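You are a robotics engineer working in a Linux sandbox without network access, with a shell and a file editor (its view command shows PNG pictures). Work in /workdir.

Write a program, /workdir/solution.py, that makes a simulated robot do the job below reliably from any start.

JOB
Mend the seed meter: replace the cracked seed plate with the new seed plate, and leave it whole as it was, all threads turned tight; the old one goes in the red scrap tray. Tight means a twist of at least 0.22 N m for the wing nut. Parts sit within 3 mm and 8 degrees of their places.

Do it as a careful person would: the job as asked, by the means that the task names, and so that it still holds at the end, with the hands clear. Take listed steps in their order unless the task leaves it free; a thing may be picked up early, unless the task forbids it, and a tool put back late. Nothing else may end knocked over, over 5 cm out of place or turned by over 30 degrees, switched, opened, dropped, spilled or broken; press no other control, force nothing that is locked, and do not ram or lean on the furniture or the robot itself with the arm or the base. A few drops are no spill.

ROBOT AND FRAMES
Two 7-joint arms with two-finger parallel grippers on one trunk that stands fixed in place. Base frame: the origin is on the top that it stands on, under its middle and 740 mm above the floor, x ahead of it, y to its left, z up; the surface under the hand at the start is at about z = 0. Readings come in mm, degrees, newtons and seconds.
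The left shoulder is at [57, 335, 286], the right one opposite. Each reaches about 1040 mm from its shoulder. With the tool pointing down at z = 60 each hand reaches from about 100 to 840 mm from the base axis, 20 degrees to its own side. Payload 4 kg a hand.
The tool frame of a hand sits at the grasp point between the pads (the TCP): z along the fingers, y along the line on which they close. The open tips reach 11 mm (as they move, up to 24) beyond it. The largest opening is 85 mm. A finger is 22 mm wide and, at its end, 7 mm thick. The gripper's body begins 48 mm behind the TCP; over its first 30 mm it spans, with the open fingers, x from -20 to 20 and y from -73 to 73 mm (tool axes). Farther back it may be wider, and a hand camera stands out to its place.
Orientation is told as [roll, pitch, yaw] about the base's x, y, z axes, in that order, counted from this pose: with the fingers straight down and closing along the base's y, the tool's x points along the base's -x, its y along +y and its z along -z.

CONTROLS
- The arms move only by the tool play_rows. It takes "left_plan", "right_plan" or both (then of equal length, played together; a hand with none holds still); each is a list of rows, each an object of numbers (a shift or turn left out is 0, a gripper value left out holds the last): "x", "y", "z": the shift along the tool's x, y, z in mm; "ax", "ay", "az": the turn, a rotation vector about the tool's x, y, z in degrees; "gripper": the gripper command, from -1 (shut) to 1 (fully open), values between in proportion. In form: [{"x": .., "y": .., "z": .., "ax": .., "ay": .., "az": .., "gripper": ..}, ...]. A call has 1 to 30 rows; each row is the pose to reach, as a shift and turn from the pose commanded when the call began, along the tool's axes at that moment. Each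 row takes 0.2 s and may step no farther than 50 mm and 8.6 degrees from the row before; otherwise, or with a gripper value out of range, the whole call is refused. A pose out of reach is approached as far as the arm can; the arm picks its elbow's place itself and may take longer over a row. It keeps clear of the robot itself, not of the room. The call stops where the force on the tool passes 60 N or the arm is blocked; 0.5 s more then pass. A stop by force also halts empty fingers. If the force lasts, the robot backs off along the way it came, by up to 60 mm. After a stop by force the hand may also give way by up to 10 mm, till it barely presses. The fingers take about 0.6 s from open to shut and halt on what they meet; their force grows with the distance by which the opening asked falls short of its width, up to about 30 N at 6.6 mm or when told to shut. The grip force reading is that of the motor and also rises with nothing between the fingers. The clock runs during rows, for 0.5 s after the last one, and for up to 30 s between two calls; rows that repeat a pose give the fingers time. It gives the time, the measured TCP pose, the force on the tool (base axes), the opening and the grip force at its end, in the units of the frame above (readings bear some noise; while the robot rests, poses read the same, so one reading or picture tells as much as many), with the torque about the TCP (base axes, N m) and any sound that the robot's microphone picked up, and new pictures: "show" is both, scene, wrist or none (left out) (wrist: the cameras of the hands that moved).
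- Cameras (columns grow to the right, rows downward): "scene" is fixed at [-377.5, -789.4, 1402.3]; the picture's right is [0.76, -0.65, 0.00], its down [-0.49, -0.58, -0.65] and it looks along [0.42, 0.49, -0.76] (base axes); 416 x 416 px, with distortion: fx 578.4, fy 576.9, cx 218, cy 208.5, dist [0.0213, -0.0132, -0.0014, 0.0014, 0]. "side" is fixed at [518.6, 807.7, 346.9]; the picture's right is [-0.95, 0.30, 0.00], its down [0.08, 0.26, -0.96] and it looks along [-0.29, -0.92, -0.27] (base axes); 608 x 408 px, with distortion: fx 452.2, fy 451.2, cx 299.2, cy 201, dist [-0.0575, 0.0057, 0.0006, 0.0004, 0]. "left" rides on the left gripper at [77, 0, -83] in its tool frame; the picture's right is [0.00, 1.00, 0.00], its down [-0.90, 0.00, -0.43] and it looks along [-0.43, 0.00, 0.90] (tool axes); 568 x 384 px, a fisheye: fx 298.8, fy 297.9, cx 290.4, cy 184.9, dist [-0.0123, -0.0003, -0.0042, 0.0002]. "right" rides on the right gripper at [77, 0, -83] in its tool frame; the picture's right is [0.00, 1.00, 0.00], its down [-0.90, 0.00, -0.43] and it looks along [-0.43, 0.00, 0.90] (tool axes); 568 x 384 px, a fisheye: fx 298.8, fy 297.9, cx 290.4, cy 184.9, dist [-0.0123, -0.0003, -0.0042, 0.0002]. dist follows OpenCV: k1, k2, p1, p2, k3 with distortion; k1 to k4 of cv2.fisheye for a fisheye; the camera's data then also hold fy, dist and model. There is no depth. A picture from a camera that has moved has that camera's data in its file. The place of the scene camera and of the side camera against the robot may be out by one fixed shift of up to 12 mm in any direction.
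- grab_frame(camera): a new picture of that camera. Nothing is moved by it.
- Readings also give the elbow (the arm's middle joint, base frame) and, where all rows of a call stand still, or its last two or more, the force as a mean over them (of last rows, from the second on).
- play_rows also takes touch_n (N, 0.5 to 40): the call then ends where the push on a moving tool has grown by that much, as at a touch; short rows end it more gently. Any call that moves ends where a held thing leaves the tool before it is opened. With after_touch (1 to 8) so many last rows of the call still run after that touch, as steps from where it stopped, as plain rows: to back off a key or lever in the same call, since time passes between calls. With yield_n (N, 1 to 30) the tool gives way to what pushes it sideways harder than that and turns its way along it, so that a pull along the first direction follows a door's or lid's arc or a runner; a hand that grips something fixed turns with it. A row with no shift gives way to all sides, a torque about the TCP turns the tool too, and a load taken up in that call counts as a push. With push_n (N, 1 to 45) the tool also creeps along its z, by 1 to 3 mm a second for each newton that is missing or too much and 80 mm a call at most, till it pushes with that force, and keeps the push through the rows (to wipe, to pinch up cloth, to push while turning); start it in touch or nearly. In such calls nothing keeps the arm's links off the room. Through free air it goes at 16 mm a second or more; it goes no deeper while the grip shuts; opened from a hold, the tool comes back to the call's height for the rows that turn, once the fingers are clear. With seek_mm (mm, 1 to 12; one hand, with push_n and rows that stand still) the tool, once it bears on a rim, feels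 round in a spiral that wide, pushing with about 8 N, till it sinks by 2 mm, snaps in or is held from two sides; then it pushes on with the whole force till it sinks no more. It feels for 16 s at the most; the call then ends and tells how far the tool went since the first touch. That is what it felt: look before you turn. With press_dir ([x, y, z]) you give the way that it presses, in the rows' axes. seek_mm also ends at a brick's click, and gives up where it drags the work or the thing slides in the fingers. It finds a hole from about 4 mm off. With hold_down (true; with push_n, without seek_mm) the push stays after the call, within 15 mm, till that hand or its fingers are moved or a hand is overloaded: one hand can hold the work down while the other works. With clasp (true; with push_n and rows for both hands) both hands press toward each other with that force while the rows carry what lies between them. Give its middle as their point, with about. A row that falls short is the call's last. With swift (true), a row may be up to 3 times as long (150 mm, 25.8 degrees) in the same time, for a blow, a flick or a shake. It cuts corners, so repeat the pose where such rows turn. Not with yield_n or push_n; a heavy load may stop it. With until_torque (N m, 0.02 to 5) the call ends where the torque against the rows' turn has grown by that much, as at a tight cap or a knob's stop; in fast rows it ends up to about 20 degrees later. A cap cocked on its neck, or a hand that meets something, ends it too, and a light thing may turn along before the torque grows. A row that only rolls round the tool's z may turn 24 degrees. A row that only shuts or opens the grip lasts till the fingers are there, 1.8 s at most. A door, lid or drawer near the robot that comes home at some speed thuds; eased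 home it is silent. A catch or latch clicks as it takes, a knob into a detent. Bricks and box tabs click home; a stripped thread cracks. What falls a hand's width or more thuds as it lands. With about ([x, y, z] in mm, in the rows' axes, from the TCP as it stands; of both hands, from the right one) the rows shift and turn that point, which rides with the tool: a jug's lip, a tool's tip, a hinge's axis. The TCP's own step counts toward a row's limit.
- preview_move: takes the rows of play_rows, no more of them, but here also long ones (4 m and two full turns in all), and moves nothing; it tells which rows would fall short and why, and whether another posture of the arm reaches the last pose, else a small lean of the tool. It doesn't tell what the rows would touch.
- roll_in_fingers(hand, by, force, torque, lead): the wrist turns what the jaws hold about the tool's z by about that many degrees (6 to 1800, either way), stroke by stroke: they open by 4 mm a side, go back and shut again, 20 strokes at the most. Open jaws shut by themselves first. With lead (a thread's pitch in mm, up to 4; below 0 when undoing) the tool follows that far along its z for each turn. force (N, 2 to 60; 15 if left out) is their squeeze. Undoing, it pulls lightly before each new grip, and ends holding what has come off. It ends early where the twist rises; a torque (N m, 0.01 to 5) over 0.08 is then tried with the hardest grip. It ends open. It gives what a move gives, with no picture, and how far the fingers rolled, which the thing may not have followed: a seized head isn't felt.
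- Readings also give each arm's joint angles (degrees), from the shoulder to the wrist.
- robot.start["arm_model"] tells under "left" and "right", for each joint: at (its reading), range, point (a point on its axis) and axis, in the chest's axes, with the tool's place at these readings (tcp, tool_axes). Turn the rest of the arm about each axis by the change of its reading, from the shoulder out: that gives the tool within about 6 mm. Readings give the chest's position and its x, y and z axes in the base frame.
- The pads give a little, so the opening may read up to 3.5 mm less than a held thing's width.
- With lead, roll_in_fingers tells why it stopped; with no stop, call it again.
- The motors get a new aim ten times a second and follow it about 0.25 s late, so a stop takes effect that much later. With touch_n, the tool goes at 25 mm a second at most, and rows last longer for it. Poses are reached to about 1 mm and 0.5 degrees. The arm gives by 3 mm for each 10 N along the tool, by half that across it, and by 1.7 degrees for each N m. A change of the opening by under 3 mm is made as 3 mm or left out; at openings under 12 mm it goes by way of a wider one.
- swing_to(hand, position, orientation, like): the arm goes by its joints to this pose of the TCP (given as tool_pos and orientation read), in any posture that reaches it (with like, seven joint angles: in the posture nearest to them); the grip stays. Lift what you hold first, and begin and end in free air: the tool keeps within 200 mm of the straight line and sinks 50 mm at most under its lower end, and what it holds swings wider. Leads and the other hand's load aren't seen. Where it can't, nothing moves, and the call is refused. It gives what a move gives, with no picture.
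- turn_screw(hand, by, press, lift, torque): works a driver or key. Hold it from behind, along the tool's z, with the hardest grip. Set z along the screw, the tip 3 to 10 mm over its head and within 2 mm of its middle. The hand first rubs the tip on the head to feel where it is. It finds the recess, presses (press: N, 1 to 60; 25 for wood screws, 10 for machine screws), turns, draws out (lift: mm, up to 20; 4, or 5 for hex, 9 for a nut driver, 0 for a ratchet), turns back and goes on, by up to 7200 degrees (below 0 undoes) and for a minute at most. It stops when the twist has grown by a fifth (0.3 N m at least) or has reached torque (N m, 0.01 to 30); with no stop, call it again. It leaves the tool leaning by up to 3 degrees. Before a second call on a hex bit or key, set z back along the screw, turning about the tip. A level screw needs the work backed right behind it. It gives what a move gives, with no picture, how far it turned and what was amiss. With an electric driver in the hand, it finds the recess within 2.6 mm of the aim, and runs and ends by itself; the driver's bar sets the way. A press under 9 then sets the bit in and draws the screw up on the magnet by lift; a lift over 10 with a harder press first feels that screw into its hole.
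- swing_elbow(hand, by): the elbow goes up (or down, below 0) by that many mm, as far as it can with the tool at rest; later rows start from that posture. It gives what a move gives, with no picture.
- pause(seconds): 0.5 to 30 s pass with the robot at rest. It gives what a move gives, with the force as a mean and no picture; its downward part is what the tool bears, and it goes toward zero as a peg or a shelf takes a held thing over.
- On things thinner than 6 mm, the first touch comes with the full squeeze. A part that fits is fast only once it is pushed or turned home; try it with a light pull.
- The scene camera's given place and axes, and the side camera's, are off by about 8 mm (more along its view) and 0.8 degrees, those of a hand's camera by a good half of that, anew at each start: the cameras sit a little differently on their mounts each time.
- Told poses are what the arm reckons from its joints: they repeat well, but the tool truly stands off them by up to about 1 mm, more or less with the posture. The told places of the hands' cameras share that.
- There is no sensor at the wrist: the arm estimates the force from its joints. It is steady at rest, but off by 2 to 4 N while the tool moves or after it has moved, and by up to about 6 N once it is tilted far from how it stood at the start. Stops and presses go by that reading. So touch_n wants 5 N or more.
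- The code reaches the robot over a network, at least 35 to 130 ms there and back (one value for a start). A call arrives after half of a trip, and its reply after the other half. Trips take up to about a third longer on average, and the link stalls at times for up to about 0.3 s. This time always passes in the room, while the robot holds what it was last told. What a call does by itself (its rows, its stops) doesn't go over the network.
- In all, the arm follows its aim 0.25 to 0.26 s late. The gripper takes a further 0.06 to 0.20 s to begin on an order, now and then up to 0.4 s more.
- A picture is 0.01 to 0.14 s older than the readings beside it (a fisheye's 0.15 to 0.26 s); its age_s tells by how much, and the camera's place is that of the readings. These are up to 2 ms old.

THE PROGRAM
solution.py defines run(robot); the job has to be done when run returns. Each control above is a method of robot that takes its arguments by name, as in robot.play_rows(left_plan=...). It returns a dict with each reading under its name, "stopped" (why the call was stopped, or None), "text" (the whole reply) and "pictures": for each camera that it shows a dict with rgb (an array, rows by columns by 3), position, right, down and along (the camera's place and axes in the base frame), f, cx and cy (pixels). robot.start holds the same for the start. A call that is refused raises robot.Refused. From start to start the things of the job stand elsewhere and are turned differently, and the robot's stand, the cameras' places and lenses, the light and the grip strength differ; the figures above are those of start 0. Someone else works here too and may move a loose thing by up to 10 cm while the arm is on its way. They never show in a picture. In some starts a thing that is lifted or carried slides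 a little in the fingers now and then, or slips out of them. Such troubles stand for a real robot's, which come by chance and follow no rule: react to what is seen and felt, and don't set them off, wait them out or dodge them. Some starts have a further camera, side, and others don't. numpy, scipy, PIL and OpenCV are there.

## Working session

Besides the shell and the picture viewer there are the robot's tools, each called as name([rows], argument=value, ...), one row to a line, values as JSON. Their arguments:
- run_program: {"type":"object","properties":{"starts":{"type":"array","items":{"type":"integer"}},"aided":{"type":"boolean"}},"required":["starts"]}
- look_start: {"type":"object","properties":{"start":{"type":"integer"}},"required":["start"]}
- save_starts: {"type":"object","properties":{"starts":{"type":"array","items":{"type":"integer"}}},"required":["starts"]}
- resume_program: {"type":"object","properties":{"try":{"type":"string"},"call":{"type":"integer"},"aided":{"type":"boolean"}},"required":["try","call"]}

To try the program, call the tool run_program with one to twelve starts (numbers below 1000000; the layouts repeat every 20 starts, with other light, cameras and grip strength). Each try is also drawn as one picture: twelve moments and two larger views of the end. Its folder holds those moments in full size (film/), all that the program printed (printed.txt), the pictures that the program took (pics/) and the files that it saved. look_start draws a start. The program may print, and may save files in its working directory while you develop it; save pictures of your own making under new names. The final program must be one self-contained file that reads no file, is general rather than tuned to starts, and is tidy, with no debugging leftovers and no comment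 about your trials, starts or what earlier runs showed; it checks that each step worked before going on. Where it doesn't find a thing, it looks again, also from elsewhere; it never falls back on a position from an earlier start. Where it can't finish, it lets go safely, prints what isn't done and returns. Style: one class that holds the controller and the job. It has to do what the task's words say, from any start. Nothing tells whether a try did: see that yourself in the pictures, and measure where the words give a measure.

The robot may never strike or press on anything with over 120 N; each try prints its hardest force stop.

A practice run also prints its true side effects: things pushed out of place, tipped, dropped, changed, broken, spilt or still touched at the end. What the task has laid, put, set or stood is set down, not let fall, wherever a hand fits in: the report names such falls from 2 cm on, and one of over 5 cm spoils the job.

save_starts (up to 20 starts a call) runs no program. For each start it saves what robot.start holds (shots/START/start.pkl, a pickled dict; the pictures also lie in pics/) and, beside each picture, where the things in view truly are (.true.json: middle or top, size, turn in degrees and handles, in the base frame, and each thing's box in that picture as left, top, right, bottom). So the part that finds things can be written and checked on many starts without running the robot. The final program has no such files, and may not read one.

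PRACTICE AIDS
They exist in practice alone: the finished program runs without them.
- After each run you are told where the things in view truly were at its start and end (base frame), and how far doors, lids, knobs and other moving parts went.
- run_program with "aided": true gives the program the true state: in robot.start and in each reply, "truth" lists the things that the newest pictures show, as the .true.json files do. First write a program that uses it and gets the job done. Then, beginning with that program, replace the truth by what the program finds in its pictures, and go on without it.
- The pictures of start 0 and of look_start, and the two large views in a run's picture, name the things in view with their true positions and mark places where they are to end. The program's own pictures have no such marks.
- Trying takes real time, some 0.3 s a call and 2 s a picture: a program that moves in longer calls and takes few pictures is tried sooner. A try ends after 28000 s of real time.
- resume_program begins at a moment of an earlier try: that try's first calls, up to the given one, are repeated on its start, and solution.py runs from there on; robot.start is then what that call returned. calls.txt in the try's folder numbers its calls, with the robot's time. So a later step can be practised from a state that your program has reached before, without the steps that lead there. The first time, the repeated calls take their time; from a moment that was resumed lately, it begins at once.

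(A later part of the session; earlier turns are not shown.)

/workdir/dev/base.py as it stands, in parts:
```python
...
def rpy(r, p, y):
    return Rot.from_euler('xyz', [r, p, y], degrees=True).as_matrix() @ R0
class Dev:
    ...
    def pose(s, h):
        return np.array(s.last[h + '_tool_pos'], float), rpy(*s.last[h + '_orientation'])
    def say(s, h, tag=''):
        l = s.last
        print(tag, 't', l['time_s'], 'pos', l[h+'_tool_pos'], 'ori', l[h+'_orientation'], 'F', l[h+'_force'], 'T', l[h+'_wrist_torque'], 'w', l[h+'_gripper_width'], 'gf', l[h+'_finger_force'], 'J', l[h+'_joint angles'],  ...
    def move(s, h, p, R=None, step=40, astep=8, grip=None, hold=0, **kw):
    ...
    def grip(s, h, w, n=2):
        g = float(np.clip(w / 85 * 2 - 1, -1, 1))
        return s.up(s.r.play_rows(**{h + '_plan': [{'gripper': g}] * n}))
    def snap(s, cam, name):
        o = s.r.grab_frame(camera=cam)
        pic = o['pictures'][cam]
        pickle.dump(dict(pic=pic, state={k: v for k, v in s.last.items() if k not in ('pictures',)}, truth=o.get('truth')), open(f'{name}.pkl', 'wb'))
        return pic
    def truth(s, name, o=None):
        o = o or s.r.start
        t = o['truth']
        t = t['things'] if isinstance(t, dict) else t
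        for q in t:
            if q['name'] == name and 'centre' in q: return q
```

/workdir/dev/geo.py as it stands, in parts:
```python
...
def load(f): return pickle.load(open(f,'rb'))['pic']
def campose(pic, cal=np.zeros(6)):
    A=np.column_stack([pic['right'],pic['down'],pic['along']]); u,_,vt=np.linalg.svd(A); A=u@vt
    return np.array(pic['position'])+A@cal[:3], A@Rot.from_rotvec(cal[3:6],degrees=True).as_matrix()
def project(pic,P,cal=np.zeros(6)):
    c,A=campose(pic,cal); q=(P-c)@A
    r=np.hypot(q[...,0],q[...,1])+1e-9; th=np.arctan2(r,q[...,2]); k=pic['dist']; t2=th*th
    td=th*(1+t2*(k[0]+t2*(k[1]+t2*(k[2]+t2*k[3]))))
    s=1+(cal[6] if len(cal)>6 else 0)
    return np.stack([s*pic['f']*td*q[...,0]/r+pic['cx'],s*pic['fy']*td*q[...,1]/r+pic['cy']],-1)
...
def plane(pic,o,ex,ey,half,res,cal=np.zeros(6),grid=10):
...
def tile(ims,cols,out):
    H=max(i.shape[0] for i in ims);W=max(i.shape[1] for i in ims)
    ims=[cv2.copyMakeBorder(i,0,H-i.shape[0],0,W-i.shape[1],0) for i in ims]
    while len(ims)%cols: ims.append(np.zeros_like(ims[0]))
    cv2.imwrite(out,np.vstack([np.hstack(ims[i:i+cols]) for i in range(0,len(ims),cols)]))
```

View /workdir/v/a.png

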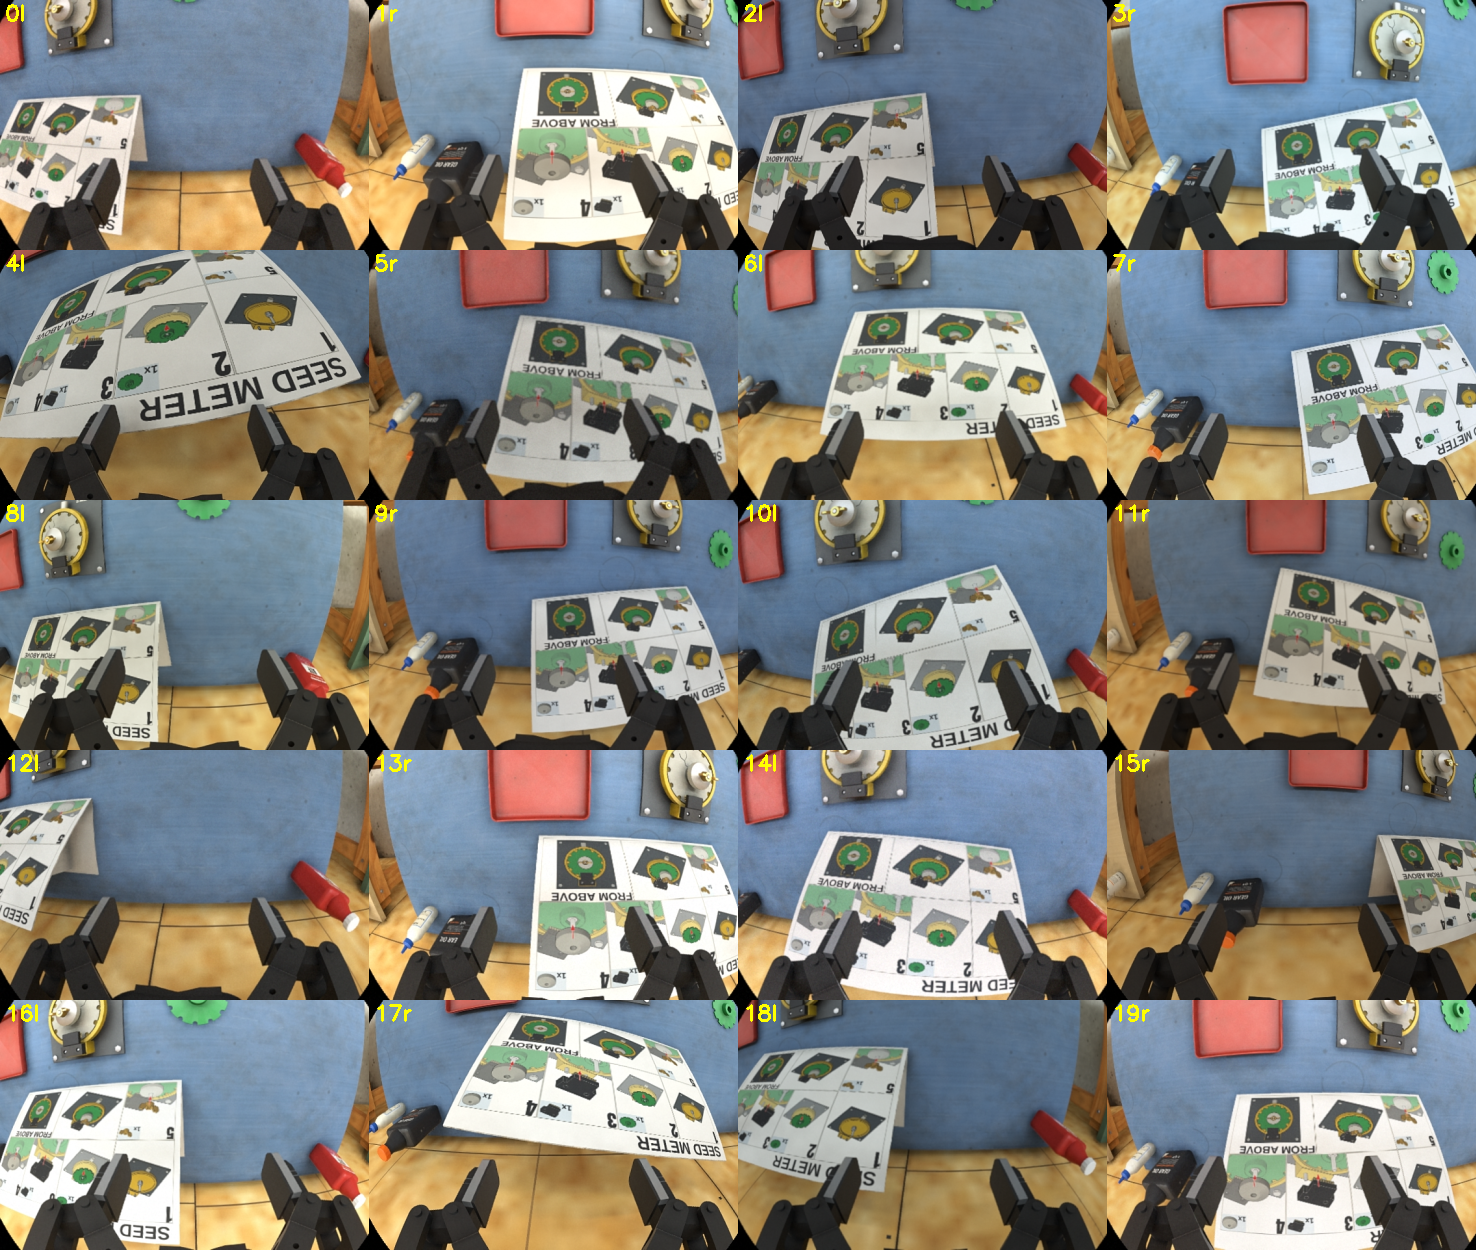

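View /workdir/v/b.png

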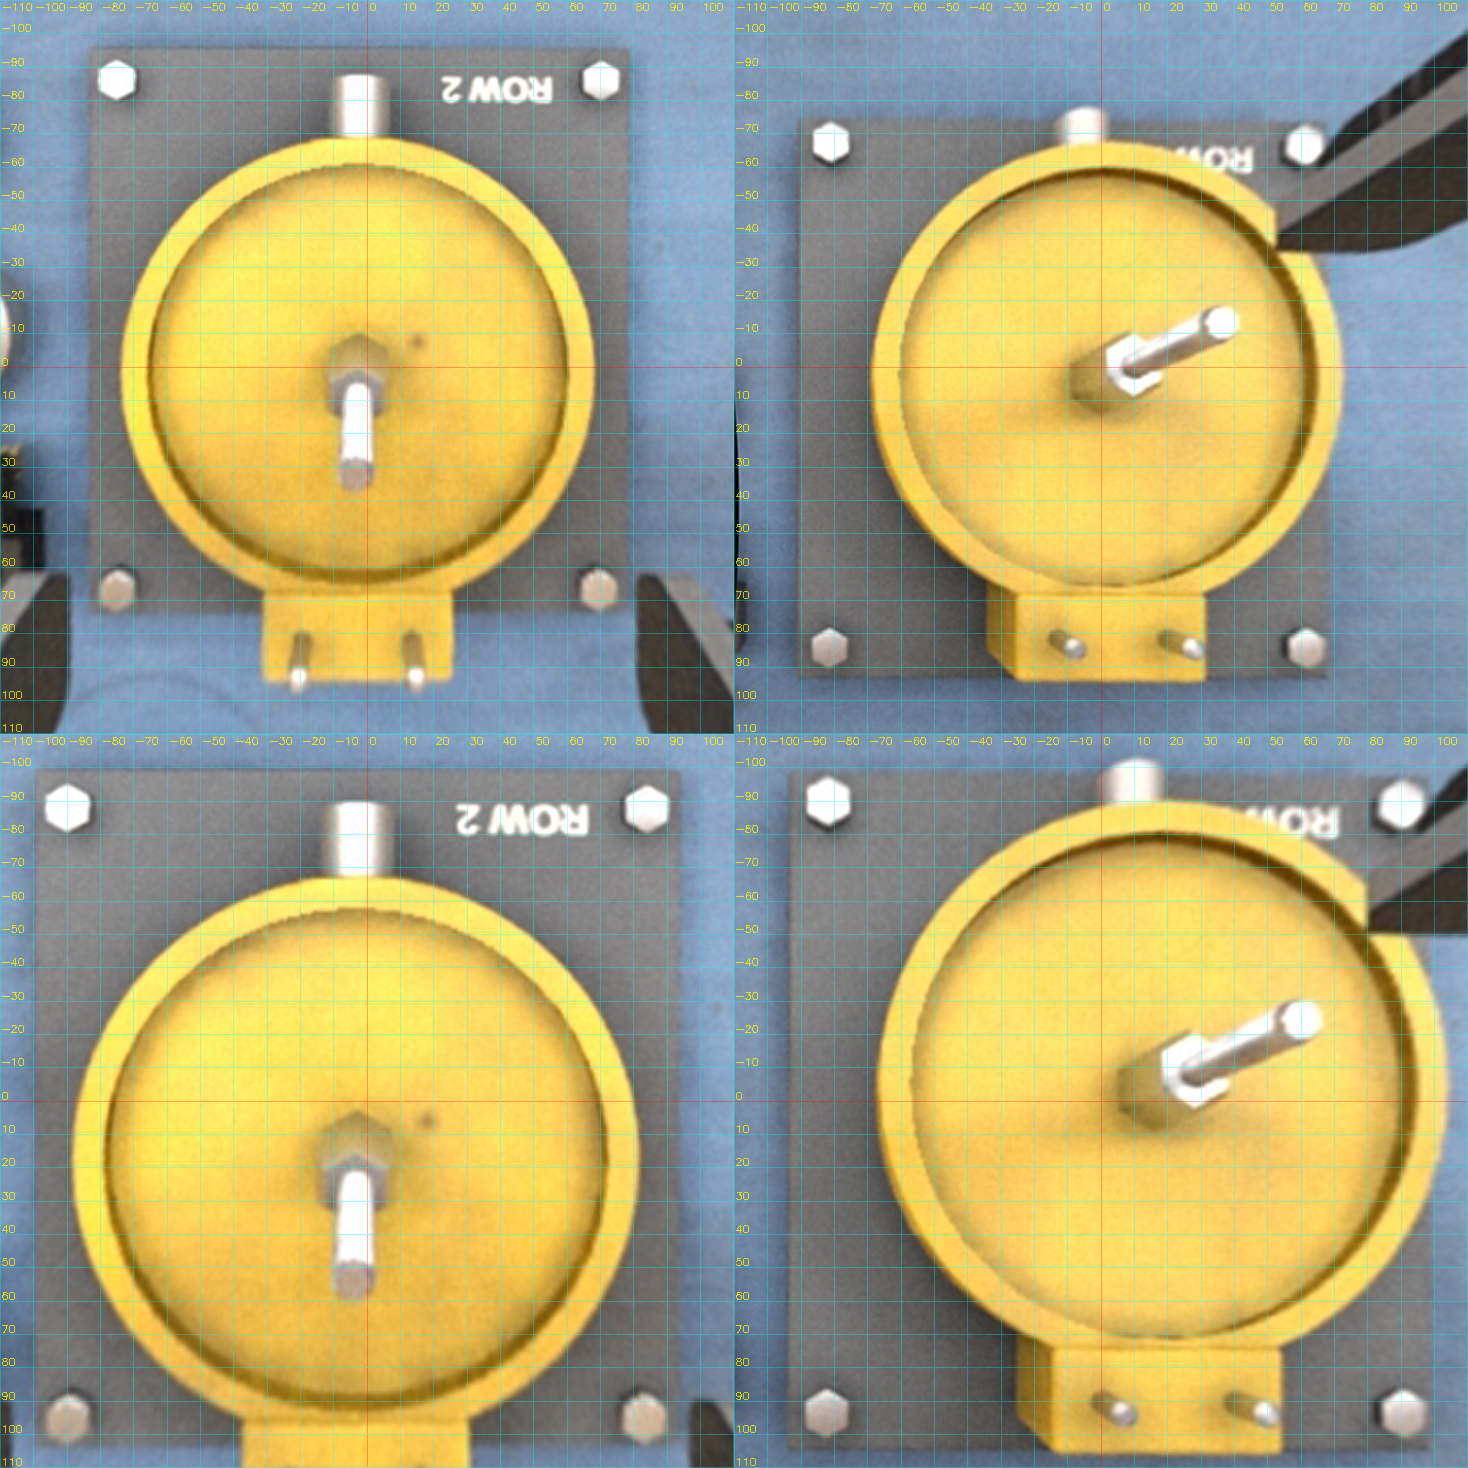

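```bash
cd /workdir; cat > dev/edge.py <<'EOF'
from geo import *
from scipy.optimize import least_squares
from scipy.ndimage import map_coordinates
def circ(r,z,n=72,c=(0,0),a0=0,a1=360,sg=1):
    a=np.radians(a0+(a1-a0)*(np.arange(n)+.5)/n); e=np.stack([np.cos(a),np.sin(a),0*a],1)
    return np.hstack([e*r+[c[0],c[1],z],np.stack([-np.sin(a),np.cos(a),0*a],1),sg*e])
def seg(a,b,out,n=12):
    a=np.array(a,float);b=np.array(b,float);t=(np.arange(n)+.5)/n; T=(b-a)/np.linalg.norm(b-a)
    return np.hstack([a+np.outer(t,b-a),np.tile(T,(n,1)),np.tile(np.array(out,float),(n,1))])
def find(pic,S,cal,L,chan=None,thr=3):
    uv=project(pic,S[:,:3],cal); t=project(pic,S[:,:3]+.1*S[:,3:6],cal)-uv; t/=np.linalg.norm(t,axis=1)[:,None]+1e-12
    n=np.stack([t[:,1],-t[:,0]],1); o=project(pic,S[:,:3]+.1*S[:,6:9],cal)-uv; n*=np.sign((n*o).sum(1))[:,None]
    s=np.arange(-L-1,L+1.01,.25); im=pic['rgb'].astype(np.float32)
    prof=0
    for k in (-1,0,1):
        q=(uv[:,None]+s[None,:,None]*n[:,None]+k*t[:,None]).astype(np.float32)
        prof=prof+cv2.remap(im,q[...,0],q[...,1],cv2.INTER_CUBIC,borderMode=cv2.BORDER_REPLICATE)/3
    g=(prof[:,:-6]-prof[:,6:])/1.5; s=s[3:-3]
    g=np.linalg.norm(g,axis=2) if chan is None else g@np.array(chan,np.float32)
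    i=g[:,1:-1].argmax(1)+1; r=np.arange(len(g)); a,b,c=g[r,i-1],g[r,i],g[r,i+1]
    ok=(b>=a)&(b>=c)&(b>thr)&(uv[:,0]>3)&(uv[:,0]<564)&(uv[:,1]>3)&(uv[:,1]<380)
    off=s[i]+.25*np.clip(.5*(a-c)/np.minimum(a-2*b+c,-1e-6),-.5,.5)
    return uv+off[:,None]*n,n,ok
def place(S,p,R): return np.hstack([S[:,:3]@R.T+p,S[:,3:6]@R.T,S[:,6:9]@R.T])
def Rz(a): return Rot.from_euler('z',a,degrees=True).as_matrix()
def away(pic,S,cal): return ((campose(pic,cal)[0]-S[:,:3])*S[:,6:9]).sum(1)<0
def bundle(pics,build,x0,sig,Ls=(10,6,4,2.5,2,2),show=None):
    """build(x,i)->(cal,[(S,chan,mode)])"""
    names=list(x0); v0=np.array([x0[k] for k in names],float); sg=np.array([sig.get(k,50) for k in names]); v=v0.copy()
    D=lambda v: dict(zip(names,v))
    for L in Ls:
        M=[]
        for i,pic in enumerate(pics):
            cal,G=build(D(v),i); m=[]
            for S,chan,mode in G:
                q,n,ok=find(pic,S,cal,L,chan)
                if mode=='away': ok&=away(pic,S,cal)
                if mode=='facing': ok&=~away(pic,S,cal)
                m.append((q,n,ok))
            M.append([np.concatenate(z) for z in zip(*m)])
        def res(v):
            out=[]
            for i,pic in enumerate(pics):
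                cal,G=build(D(v),i); S=np.vstack([g[0] for g in G]); q,n,ok=M[i]
                out.append(((project(pic,S[ok,:3],cal)-q[ok])*n[ok]).sum(1))
            return np.concatenate(out+[(v-v0)/sg*.3])
        r=least_squares(res,v,loss='cauchy',f_scale=max(.3,L/8),x_scale='jac',max_nfev=12); v=r.x
    e=res(v); print('n',len(e),'mad',np.median(np.abs(e)).round(3)); print({k:round(float(a),2) if k!='fs' else round(float(a),4) for k,a in D(v).items()})
    return D(v),M
def draw(pic,S,cal,q=None,sc=3,pad=12):
    uv=project(pic,S[:,:3],cal); lo=np.clip(uv.min(0)-pad,0,None).astype(int); hi=np.minimum(uv.max(0)+pad,[568,384]).astype(int)
    im=cv2.resize(np.ascontiguousarray(pic['rgb'][lo[1]:hi[1],lo[0]:hi[0],::-1]),None,fx=sc,fy=sc,interpolation=cv2.INTER_CUBIC)
    for p in uv: cv2.circle(im,tuple(np.round(((p-lo+.5)*sc-.5)*16).astype(int).tolist()),16,(255,0,255),-1,cv2.LINE_AA,4)
    if q is not None:
        for p in q: cv2.circle(im,tuple(np.round(((p-lo+.5)*sc-.5)*16).astype(int).tolist()),12,(0,255,0),-1,cv2.LINE_AA,4)
    return im
EOF
cat > dev/g1.py <<'EOF'
import sys; sys.path.insert(0,'dev')
from edge import *
F=['runs/002_start0/m%d.pkl'%i for i in range(6)]+['runs/005_start0/%s.pkl'%n for n in 'empty_0 empty_1 empty_2 empty_3 parts_0 cone_0 brush_0 old_0'.split()]+['runs/003_start0/a0.pkl','runs/003_start0/a1.pkl']
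pics=[load(f) for f in F]
YEL=[.5,.5,-1]; BLU=[1,0,-1]
def build(x,i):
    cal=np.array([x[k] for k in 'c0 c1 c2 c3 c4 c5 fs'.split()])
    p=np.array([x['mx']+x[f'dx{i}'],x['my']+x[f'dy{i}'],x[f'dz{i}']]);R=Rz(x['yaw'])
    zb=x['zb']; x0,x1,hy=x['x0'],x['x1'],x['hy']
    G=[(circ(x['Ro'],x['zt'],72,a0=30,a1=330),YEL,'away'),(circ(x['Ri'],x['zt'],72,a0=30,a1=330,sg=-1),[.5,.5,0],'facing'),
       (np.vstack([seg([x0,-hy+5,zb],[x0,hy-5,zb],[-1,0,0],24),seg([x1,-hy+5,zb],[x1,-45,zb],[1,0,0]),seg([x1,hy-5,zb],[x1,45,zb],[1,0,0]),seg([x0+5,hy,zb],[x1-5,hy,zb],[0,1,0],24),seg([x0+5,-hy,zb],[x1-5,-hy,zb],[0,-1,0],24)]),BLU,'away')]
    if 6<=i<=10 or i==13:
        b,by,zk=x['bx'],x['by'],x['zk']
        G.append((np.vstack([seg([b,-by+3,zk],[b,by-3,zk],[1,0,0]),seg([70,by,zk],[b-3,by,zk],[0,1,0],6),seg([70,-by,zk],[b-3,-by,zk],[0,-1,0],6)]),YEL,'away'))
    return cal,[(place(S,p,R),c,m) for S,c,m in G]
x0=dict(c0=2,c1=0,c2=0,c3=0,c4=0,c5=0,fs=0,mx=290,my=50,yaw=0,Ro=70,Ri=62,zt=44,zb=6,x0=-98,x1=102,hy=95,bx=92,by=28,zk=42)
sig=dict(c0=5,c1=5,c2=5,c3=1,c4=1,c5=1,fs=.00001)
for i in range(len(pics)):
    for a in 'xyz': x0[f'd{a}{i}']=0; sig[f'd{a}{i}']=.05
x,M=bundle(pics,build,x0,sig)
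pickle.dump(x,open('dev/g1.pk','wb'))
ims=[]
for i in (1,3,8,9):
    cal,G=build(x,i); ims.append(draw(pics[i],np.vstack([g[0] for g in G]),cal,M[i][0][M[i][2]],sc=2))
tile(ims,2,'v/a.png')
EOF
time python3 dev/g1.py
```

```text
n 3038 mad 0.159
{'c0': 1.75, 'c1': -1.66, 'c2': -1.44, 'c3': -0.44, 'c4': 0.46, 'c5': -0.09, 'fs': -0.0, 'mx': 290.05, 'my': 50.36, 'yaw': 0.15, 'Ro': 69.99, 'Ri': 62.4, 'zt': 45.28, 'zb': 10.56, 'x0': -99.97, 'x1': 100.16, 'hy': 95.04, 'bx': 89.83, 'by': 27.91, 'zk': 46.8, 'dx0': -0.0, 'dy0': 0.03, 'dz0': -0.21, 'dx1': 0.32, 'dy1': -0.16, 'dz1': 0.93, 'dx2': -0.03, 'dy2': -0.03, 'dz2': -0.0, 'dx3': 0.93, 'dy3': -0.48, 'dz3': -0.02, 'dx4': -0.02, 'dy4': 0.06, 'dz4': 0.39, 'dx5': 0.03, 'dy5': 0.01, 'dz5': 0.42, 'dx6': 0.2, 'dy6': 0.37, 'dz6': 0.54, 'dx7': 0.06, 'dy7': -0.02, 'dz7': 0.34, 'dx8': -0.03, 'dy8': -0.02, 'dz8': 0.0, 'dx9': -2.27, 'dy9': 0.25, 'dz9': 0.0, 'dx10': -0.41, 'dy10': -0.0, 'dz10': -0.08, 'dx11': -0.57, 'dy11': 0.56, 'dz11': -0.22, 'dx12': -0.17, 'dy12': 0.15, 'dz12': 0.06, 'dx13': -0.25, 'dy13': 0.79, 'dz13': -0.01, 'dx14': 0.07, 'dy14': -0.0, 'dz14': 0.3, 'dx15': 0.01, 'dy15': -0.02, 'dz15': 0.38}
real	0m25.862s
user	0m31.663s
sys	0m0.140s
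```

View /workdir/v/a.png

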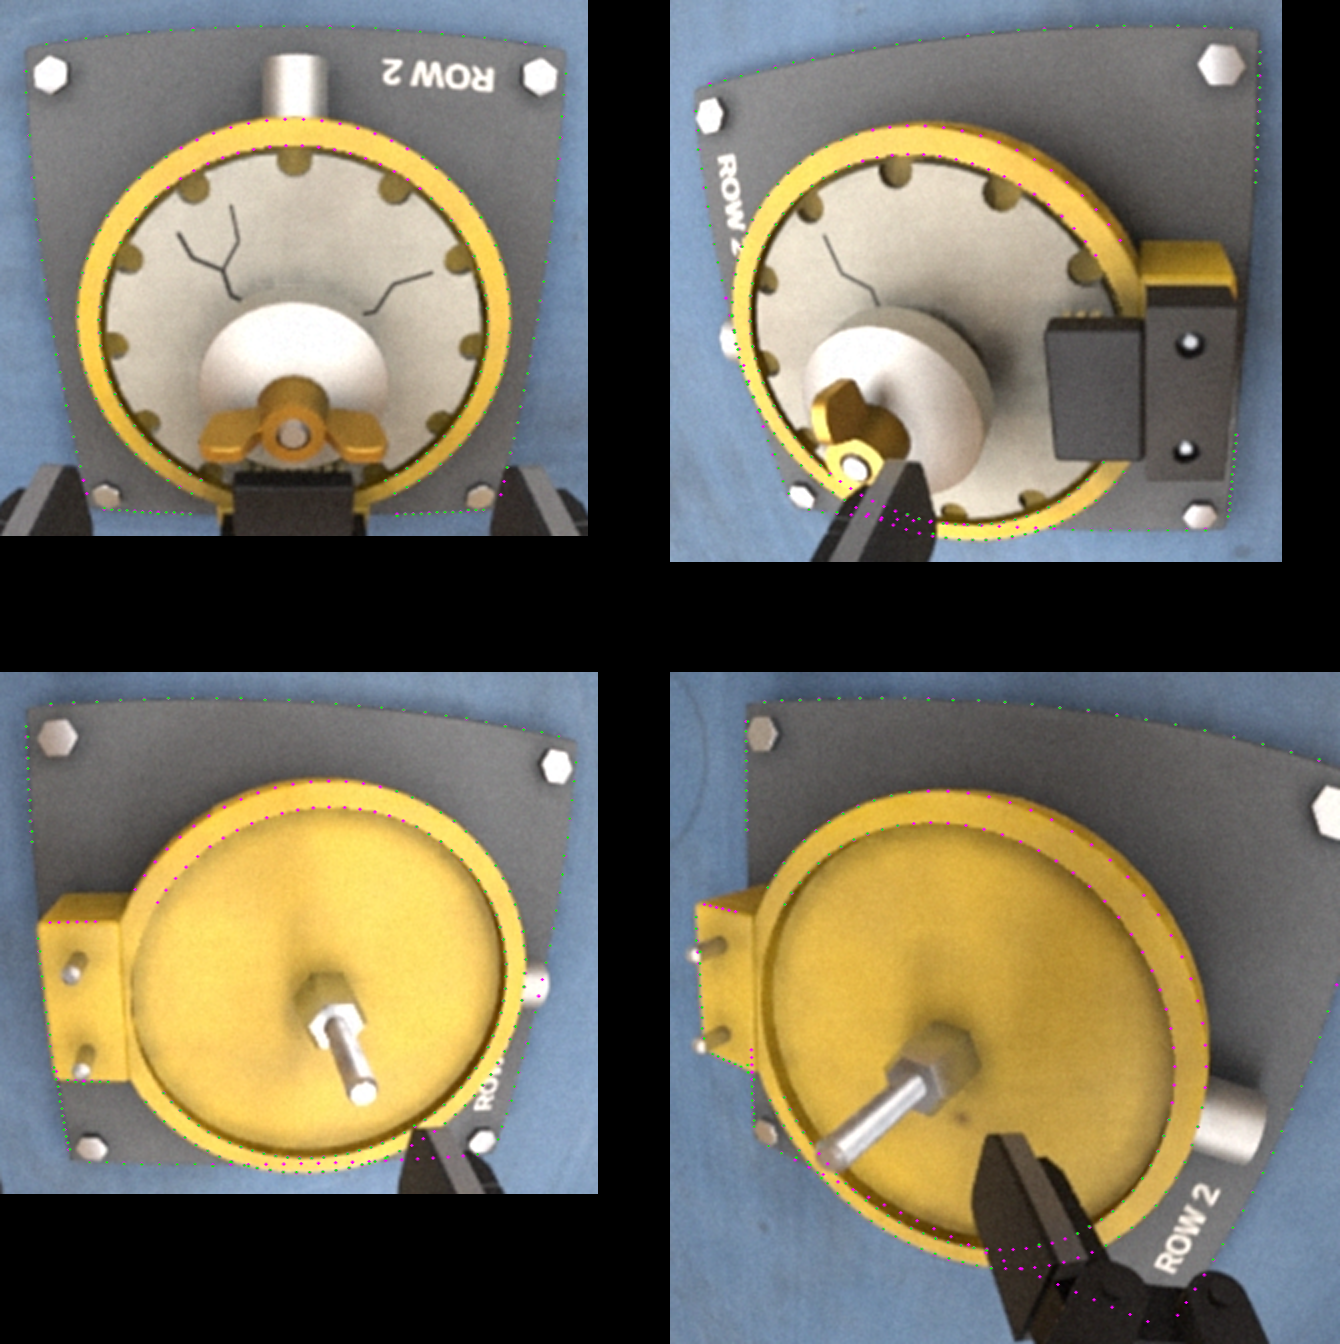

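```bash
cd /workdir; cat > dev/g2.py <<'EOF'
import sys; sys.path.insert(0,'dev')
from edge import *
x=pickle.load(open('dev/g1.pk','rb')); cal=np.array([x[k] for k in 'c0 c1 c2 c3 c4 c5 fs'.split()])
R='runs/005_start0/'
for n in 'parts_1 brush_t0 brush_held cone_held nut_held old_held nut_t0'.split():
    o=pickle.load(open(R+n+'.pkl','rb')); print(n,o['state']['left_tool_pos'],o['state']['left_orientation'],[(t['name'],t['centre'],t['yaw'],t['tilt'],t['foot_top_z']) for t in o['truth'] if 'centre' in t and t['name'] in ('wing nut','cut-off brush','hub cone')])
def crop(f,P,r,gam=1):
    pic=load(f); c,A=campose(pic,cal); d=np.array(P,float)-c; d/=np.linalg.norm(d); ex=np.cross(A[:,1],d); ex/=np.linalg.norm(ex); ey=np.cross(d,ex)
    im=plane(pic,P,ex,ey,r,r/200,cal,0); return (255*(im/255.)**gam).astype(np.uint8)
ims=[crop(R+n+'.pkl',[219,-91,11],28) for n in 'nut_rel parts_1 parts_2 cone_t0'.split()]
ims+=[crop('runs/002_start0/m1.pkl',[290,50,85],32),crop('runs/002_start0/m3.pkl',[290,50,80],36),crop(R+'cone_held.pkl',[290,50,133],36),crop(R+'parts_2.pkl',[290,-96,10],36)]
ims+=[crop(R+n+'.pkl',[355,-90,8],40,.6) for n in 'brush_rel parts_1 empty_1'.split()]+[crop(R+'brush_held.pkl',[355,50,94],40,.6)]
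ims+=[crop('runs/002_start0/m3.pkl',[355,50,51],40,.6),crop(R+'brush_1.pkl',[355,50,51],40,.6),crop(R+'empty_3.pkl',[368,50,51],40),crop(R+'empty_3.pkl',[290,50,65],40)]
tile(ims,4,'v/a.png')
EOF
python3 dev/g2.py
```

```text
parts_1 [291.2, -90.0, 70.4] [0.0, 0.1, 90.1] [('cut-off brush', [355.0, -90.0, 8.0], -90.0, 3, [-2.0, 19.0]), ('hub cone', [290.0, -96.0, 10.0], -90.0, 0, [0.0, 20.0]), ('wing nut', [219.0, -91.0, 11.0], 0.0, 0, [0.0, 22.0])]
brush_t0 [367.7, -91.6, 90.3] [0.0, 0.0, 0.0] [('cut-off brush', [355.0, -90.0, 8.0], -90.0, 3, [-2.0, 19.0]), ('hub cone', [290.0, -96.0, 10.0], -90.0, 0, [0.0, 20.0]), ('wing nut', [219.0, -91.0, 11.0], 0.0, 0, [0.0, 22.0])]
brush_held [367.7, 50.4, 110.3] [-0.1, 0.0, 0.0] [('cut-off brush', [354.0, 50.0, 94.0], -90.0, 0, [85.0, 103.0]), ('hub cone', [290.0, -96.0, 10.0], -90.0, 0, [0.0, 20.0]), ('wing nut', [219.0, -91.0, 11.0], 0.0, 0, [0.0, 22.0])]
cone_held [289.6, 49.5, 141.0] [0.0, -0.1, 0.2] [('cut-off brush', [355.0, 50.0, 51.0], -90.0, 0, [42.0, 60.0]), ('hub cone', [290.0, 49.0, 133.0], -90.0, 1, [123.0, 144.0]), ('wing nut', [219.0, -91.0, 11.0], 0.0, 0, [0.0, 22.0])]
nut_held [290.4, 49.7, 145.2] [0.0, 0.0, 22.8] [('cut-off brush', [355.0, 50.0, 51.0], -90.0, 0, [42.0, 60.0]), ('hub cone', [290.0, 50.0, 68.0], -90.0, 0, [58.0, 78.0]), ('wing nut', [290.0, 50.0, 128.0], 0.0, 0, [117.0, 139.0])]
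old_held [290.0, 49.0, 139.5] [0.1, -0.2, 0.1] [('cut-off brush', [355.0, -90.0, 8.0], -90.0, 3, [-2.0, 19.0]), ('hub cone', [290.0, -96.0, 10.0], -90.0, 0, [0.0, 20.0]), ('wing nut', [219.0, -91.0, 11.0], 0.0, 0, [0.0, 22.0])]
nut_t0 [220.0, -89.9, 70.4] [-0.1, 0.0, 22.5] [('cut-off brush', [355.0, 50.0, 51.0], -90.0, 0, [42.0, 60.0]), ('hub cone', [290.0, 50.0, 68.0], -90.0, 0, [58.0, 78.0]), ('wing nut', [219.0, -91.0, 11.0], 0.0, 0, [0.0, 22.0])]
```

View /workdir/v/a.png

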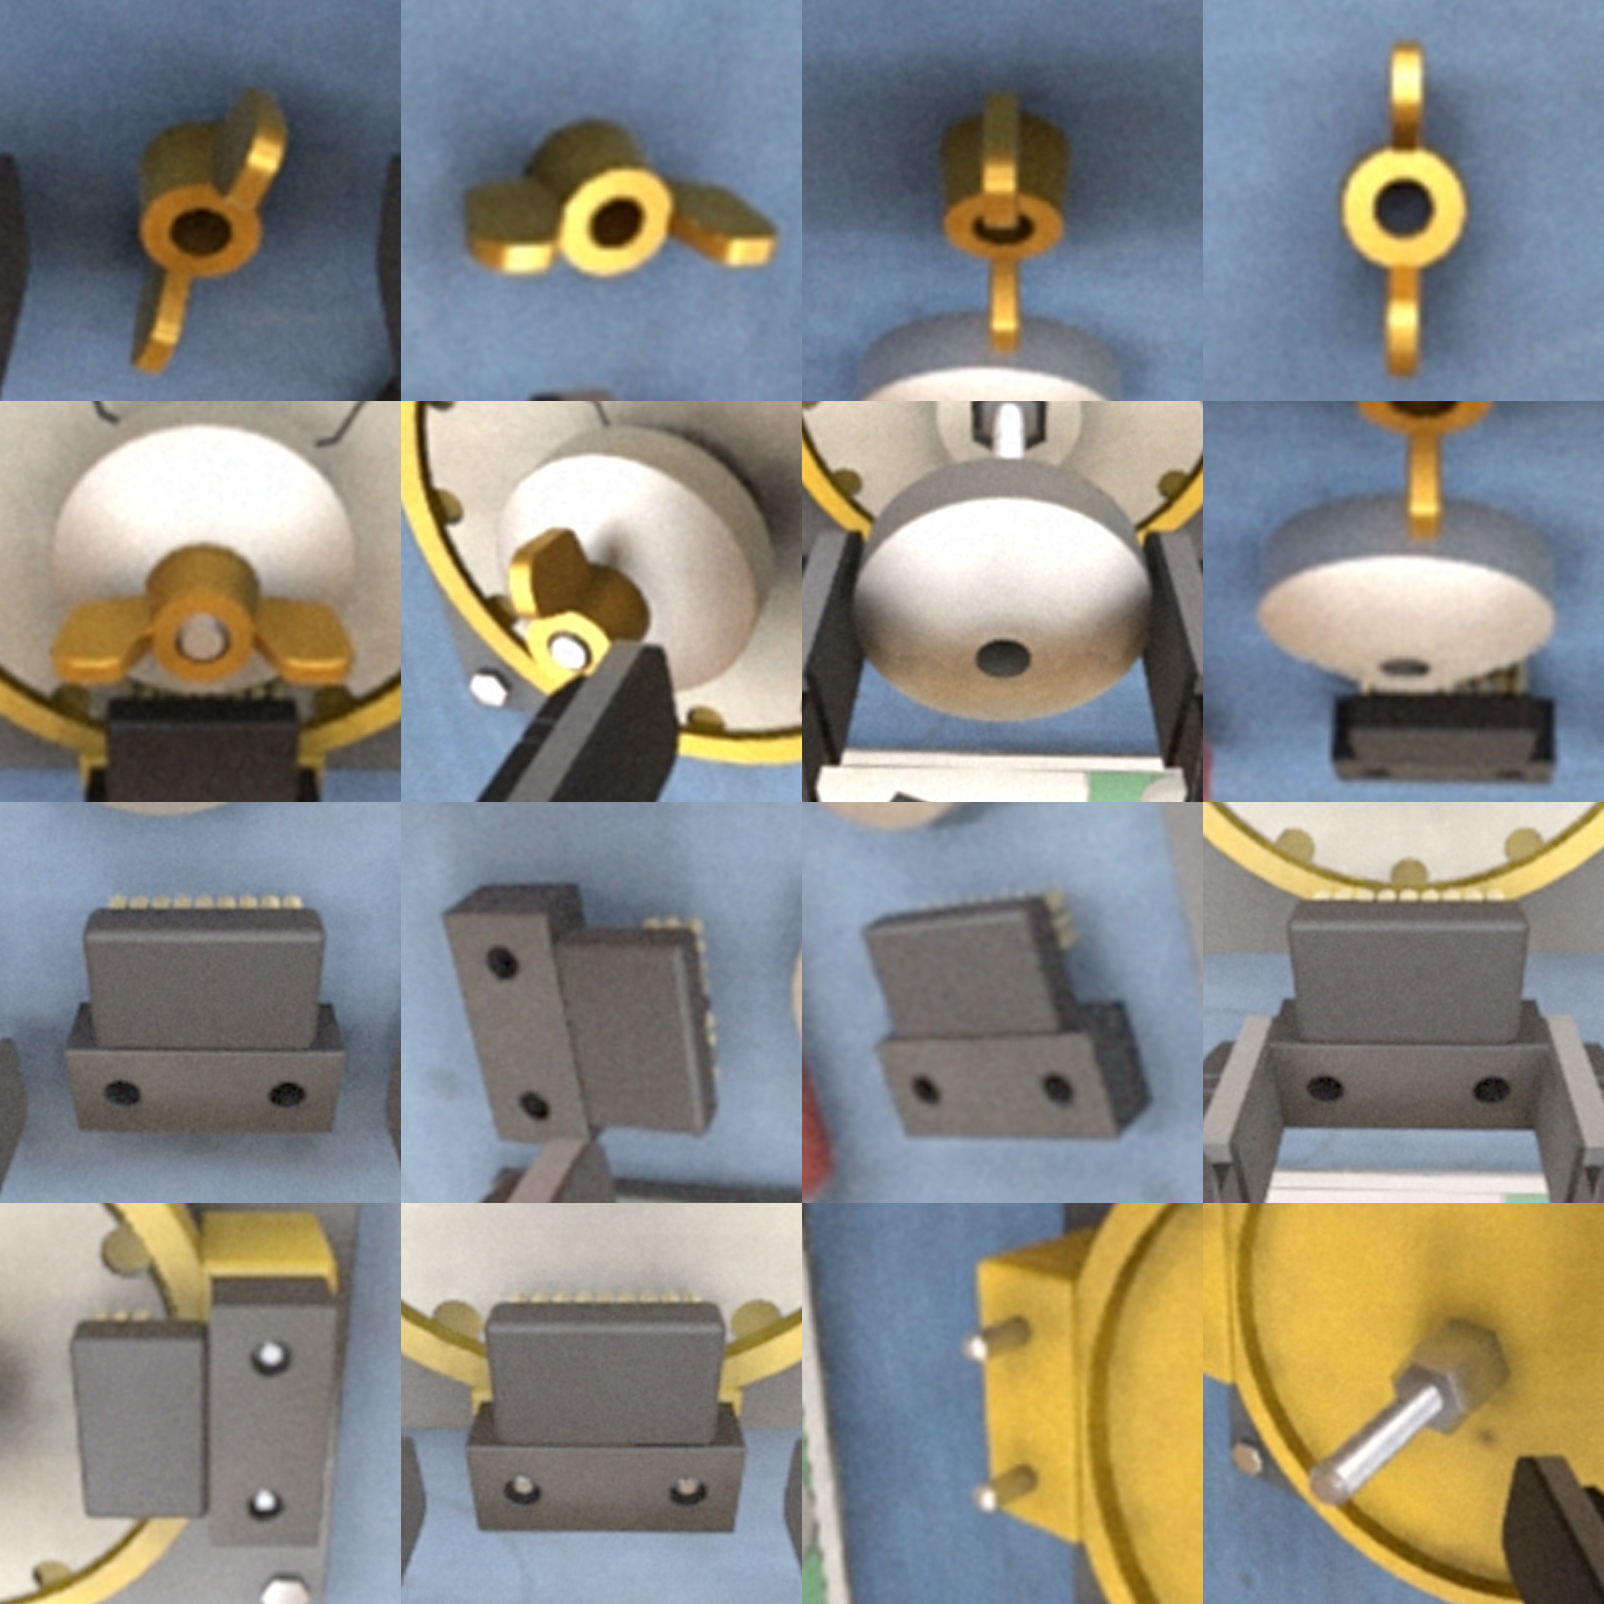

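```bash
cd /workdir; cat > dev/e5.py <<'EOF'
def run(robot):
    t0=time.time()
    d = Dev(robot)
    h='left'
    def tr(name):
        o=robot.grab_frame(camera=h); t=d.truth(name,o); print('   truth',name,t and (t['centre'],t['yaw'],t['tilt']))
    g=lambda w: w/85*2-1
    def down(z,R,tag,xy=None):
        p,_=d.pose(h); xy=xy or p[:2]; o=d.move(h,[xy[0],xy[1],z],R,step=4,touch_n=6); d.say(h,tag); print('real',round(time.time()-t0))
    Y=lambda y: rpy(0,0,y)
    d.move(h,[300,0,260],Y(0)); d.move(h,[400,520,300],Y(0)); d.say(h,'parked')
    h='right'
    d.move(h,[300,-100,300],Y(30));
    o=d.move(h,[243,304,110],Y(55),grip=g(60),hold=2); d.say(h); d.snap(h,'new_0'); print(o['text'])
    d.move(h,[243,304,31],Y(55),hold=2); d.say(h); d.snap(h,'new_1'); d.grip(h,0,1); d.say(h,'new grip'); d.snap(h,'new_2')
    d.move(h,[243,304,140],Y(55),hold=2); d.snap(h,'new_held0'); d.move(h,[290,50,135],Y(60),hold=2); d.say(h,'over'); d.snap(h,'new_held1'); tr('seed plate')
    d.move(h,[290,50,95],Y(60),hold=2); d.snap(h,'new_held2')
    down(60,Y(60),'new down',[290,50]); tr('seed plate'); d.grip(h,60,1); d.snap(h,'new_rel')
    d.move(h,[290,50,140],Y(60),hold=2); d.snap(h,'new_in'); tr('seed plate')
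    d.move(h,[290,50,250],Y(60)); d.move(h,[400,-520,300],Y(0)); d.say(h,'parked')
    h='left'
    d.move(h,[368,-90,250],Y(0),grip=g(75)); d.move(h,[368,-90,90],Y(0),hold=2); d.snap(h,'brush_t1')
    d.move(h,[368,-90,25],Y(0),hold=2); d.grip(h,0,1); d.say(h,'brush grip'); tr('cut-off brush')
    d.move(h,[368,-90,100],Y(0),hold=2); d.snap(h,'brush_held0'); d.move(h,[368,50,92],Y(0),hold=2); d.snap(h,'brush_held1'); tr('cut-off brush')
    down(60,Y(0),'brush down',[368,50]); tr('cut-off brush'); d.grip(h,75,1); d.move(h,[368,50,130],Y(0),hold=2); d.snap(h,'brush_in'); tr('cut-off brush')
    d.move(h,[290,-96,100],Y(0),hold=2); d.snap(h,'cone_t1'); d.move(h,[290,-96,23],Y(0),hold=2); d.grip(h,0,1); d.say(h,'cone grip')
    d.move(h,[290,-96,130],Y(0),hold=2); d.snap(h,'cone_held0'); d.move(h,[290,50,126],Y(0),hold=2); d.snap(h,'cone_held1'); tr('hub cone')
    down(72,Y(0),'cone down',[290,50]); tr('hub cone'); d.grip(h,75,1); d.move(h,[290,50,140],Y(0),hold=2); d.snap(h,'cone_in'); tr('hub cone')
    d.move(h,[219,-91,140],Y(157.5),grip=g(45)); d.move(h,[219,-91,80],Y(157.5),hold=2); d.snap(h,'nut_t1');d.move(h,[219,-91,27],Y(157.5),hold=2); d.grip(h,0,1); d.say(h,'nut grip')
    d.move(h,[219,-91,130],Y(157.5),hold=2); d.snap(h,'nut_held0'); d.move(h,[290,50,128],Y(180),hold=2); d.snap(h,'nut_held1'); tr('wing nut'); d.say(h,'nut over')
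    print('real',round(time.time()-t0))
EOF
cat dev/base.py dev/e5.py > solution.py
```

```text
(no output)
```

resume_program(try="005_start0", call=110, aided=true)

```text
start 0: the program ran to its end; ended at 264 s after 67 calls; force stops 0; side effects: meter nut is still touched; picture: runs/006_start0/film.png
truly, at the start (base frame, mm): seed plate middle [243.0, 304.0, 11.0], turned 145.0 degrees; cut-off brush middle [355.0, 50.0, 51.0], turned -90.0 degrees; hub cone middle [290.0, 50.0, 68.0], turned -90.0 degrees; wing nut middle [290.0, 50.0, 89.0], turned -90.0 degrees; cracked seed plate middle [290.0, 50.0, 47.0], turned -90.0 degrees; red scrap tray top [310.0, -240.0, 4.0], turned -90.0 degrees; leaflet middle [601.0, -11.0, 133.0], turned -91.0 degrees; red scrap tray middle [310.0, -240.0, 13.0], turned -90.0 degrees
truly, at the end (base frame, mm): seed plate middle [290.0, 50.0, 47.0], turned 150.0 degrees; cut-off brush middle [354.0, 50.0, 51.0], turned -90.0 degrees; hub cone middle [290.0, 50.0, 68.0], turned -90.0 degrees; wing nut middle [290.0, 50.0, 112.0], turned 22.0 degrees; cracked seed plate middle [309.0, -240.0, 15.0], turned -90.0 degrees; red scrap tray top [310.0, -240.0, 4.0], turned -90.0 degrees; leaflet middle [601.0, -11.0, 133.0], turned -91.0 degrees; red scrap tray middle [310.0, -240.0, 13.0], turned -90.0 degrees; squeeze bottle middle [642.0, -570.0, 86.0], turned -71.0 degrees; oil bottle middle [665.0, -450.0, 109.0], turned -84.0 degrees
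e
   truth seed plate ([290.0, 50.0, 115.0], 150.0, 0)
new down t 210.3 pos [290.2, 50.0, 67.1] ori [0.0, -0.1, 59.9] F [0.6, 0.4, -0.4] T [-0.1, 0.14, 0.11] w 33.6 gf 30.0 J [23.1, 53.5, -59.9, 104.1, 55.6, 57.6, 133.0] stop stopped in row 9 (right hand): the force on the tool changed by as much as was asked; the commanded pose now lies on the row's line, as far along as the tool got
real 55
   truth seed plate ([290.0, 50.0, 47.0], 150.0, 0)
   truth seed plate ([290.0, 50.0, 47.0], 150.0, 0)
parked t 218.1 pos [398.9, -520.7, 298.8] ori [0.2, 0.1, -0.2] F [0.5, 0.2, -0.7] T [-0.13, -0.01, -0.08] w 60.0 gf 0.0 J [-79.7, 43.9, -95.7, 92.7, 43.4, 92.0, 163.5] stop None
brush grip t 228.4 pos [367.8, -89.3, 25.3] ori [-0.2, 0.0, 0.0] F [-0.8, -0.9, -0.5] T [0.25, -0.11, 0.0] w 52.0 gf 29.5 J [24.4, 62.1, -55.1, 89.5, 56.9, 59.8, 84.1] stop None
   truth cut-off brush ([355.0, -89.0, 8.0], -90.0, 3)
   truth cut-off brush ([356.0, 50.0, 76.0], -90.0, 3)
brush down t 234.1 pos [367.4, 49.7, 69.4] ori [0.2, 0.0, 0.0] F [1.6, 1.6, 3.3] T [-0.19, 0.12, -0.01] w 52.0 gf 29.6 J [5.0, 51.4, -60.7, 109.2, 55.8, 55.7, 87.1] stop stopped in row 8 (left hand): the force on the tool changed by as much as was asked; the commanded pose now lies on the row's line, as far along as the tool got
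real 109
   truth cut-off brush ([355.0, 50.0, 53.0], -90.0, 3)
   truth cut-off brush ([354.0, 50.0, 51.0], -90.0, 3)
cone grip t 241.9 pos [290.0, -95.8, 23.1] ori [0.2, 0.0, 0.1] F [0.8, 1.5, -0.3] T [-0.06, 0.07, -0.02] w 52.0 gf 29.5 J [31.2, 58.9, -53.3, 97.0, 56.6, 55.4, 73.1] stop None
   truth hub cone ([289.0, 50.0, 113.0], -90.0, 0)
cone down t 248.7 pos [290.0, 49.9, 81.2] ori [0.2, 0.0, 0.0] F [-0.9, -0.8, 0.9] T [0.23, -0.14, 0.01] w 52.0 gf 29.7 J [10.1, 45.1, -61.4, 118.8, 53.8, 50.6, 76.5] stop stopped in row 13 (left hand): the force on the tool changed by as much as was asked; the commanded pose now lies on the row's line, as far along as the tool got
real 150
   truth hub cone ([290.0, 50.0, 68.0], -90.0, 0)
   truth hub cone ([290.0, 50.0, 68.0], -90.0, 0)
nut grip t 260.5 pos [219.6, -91.2, 26.9] ori [0.3, 0.0, 157.4] F [-0.3, -0.8, 2.5] T [0.13, 0.05, -0.07] w 16.8 gf 29.6 J [57.3, 43.3, -17.4, 105.2, 21.0, 34.4, -65.1] stop None
   truth wing nut ([290.0, 50.0, 112.0], 22.0, 0)
nut over t 263.9 pos [290.1, 50.1, 128.1] ori [0.2, 0.0, -179.9] F [0.2, 0.0, 0.3] T [0.14, 0.01, -0.06] w 16.8 gf 30.0 J [37.9, 23.1, -16.1, 117.0, 9.4, 40.9, -60.0] stop None
real 188
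```

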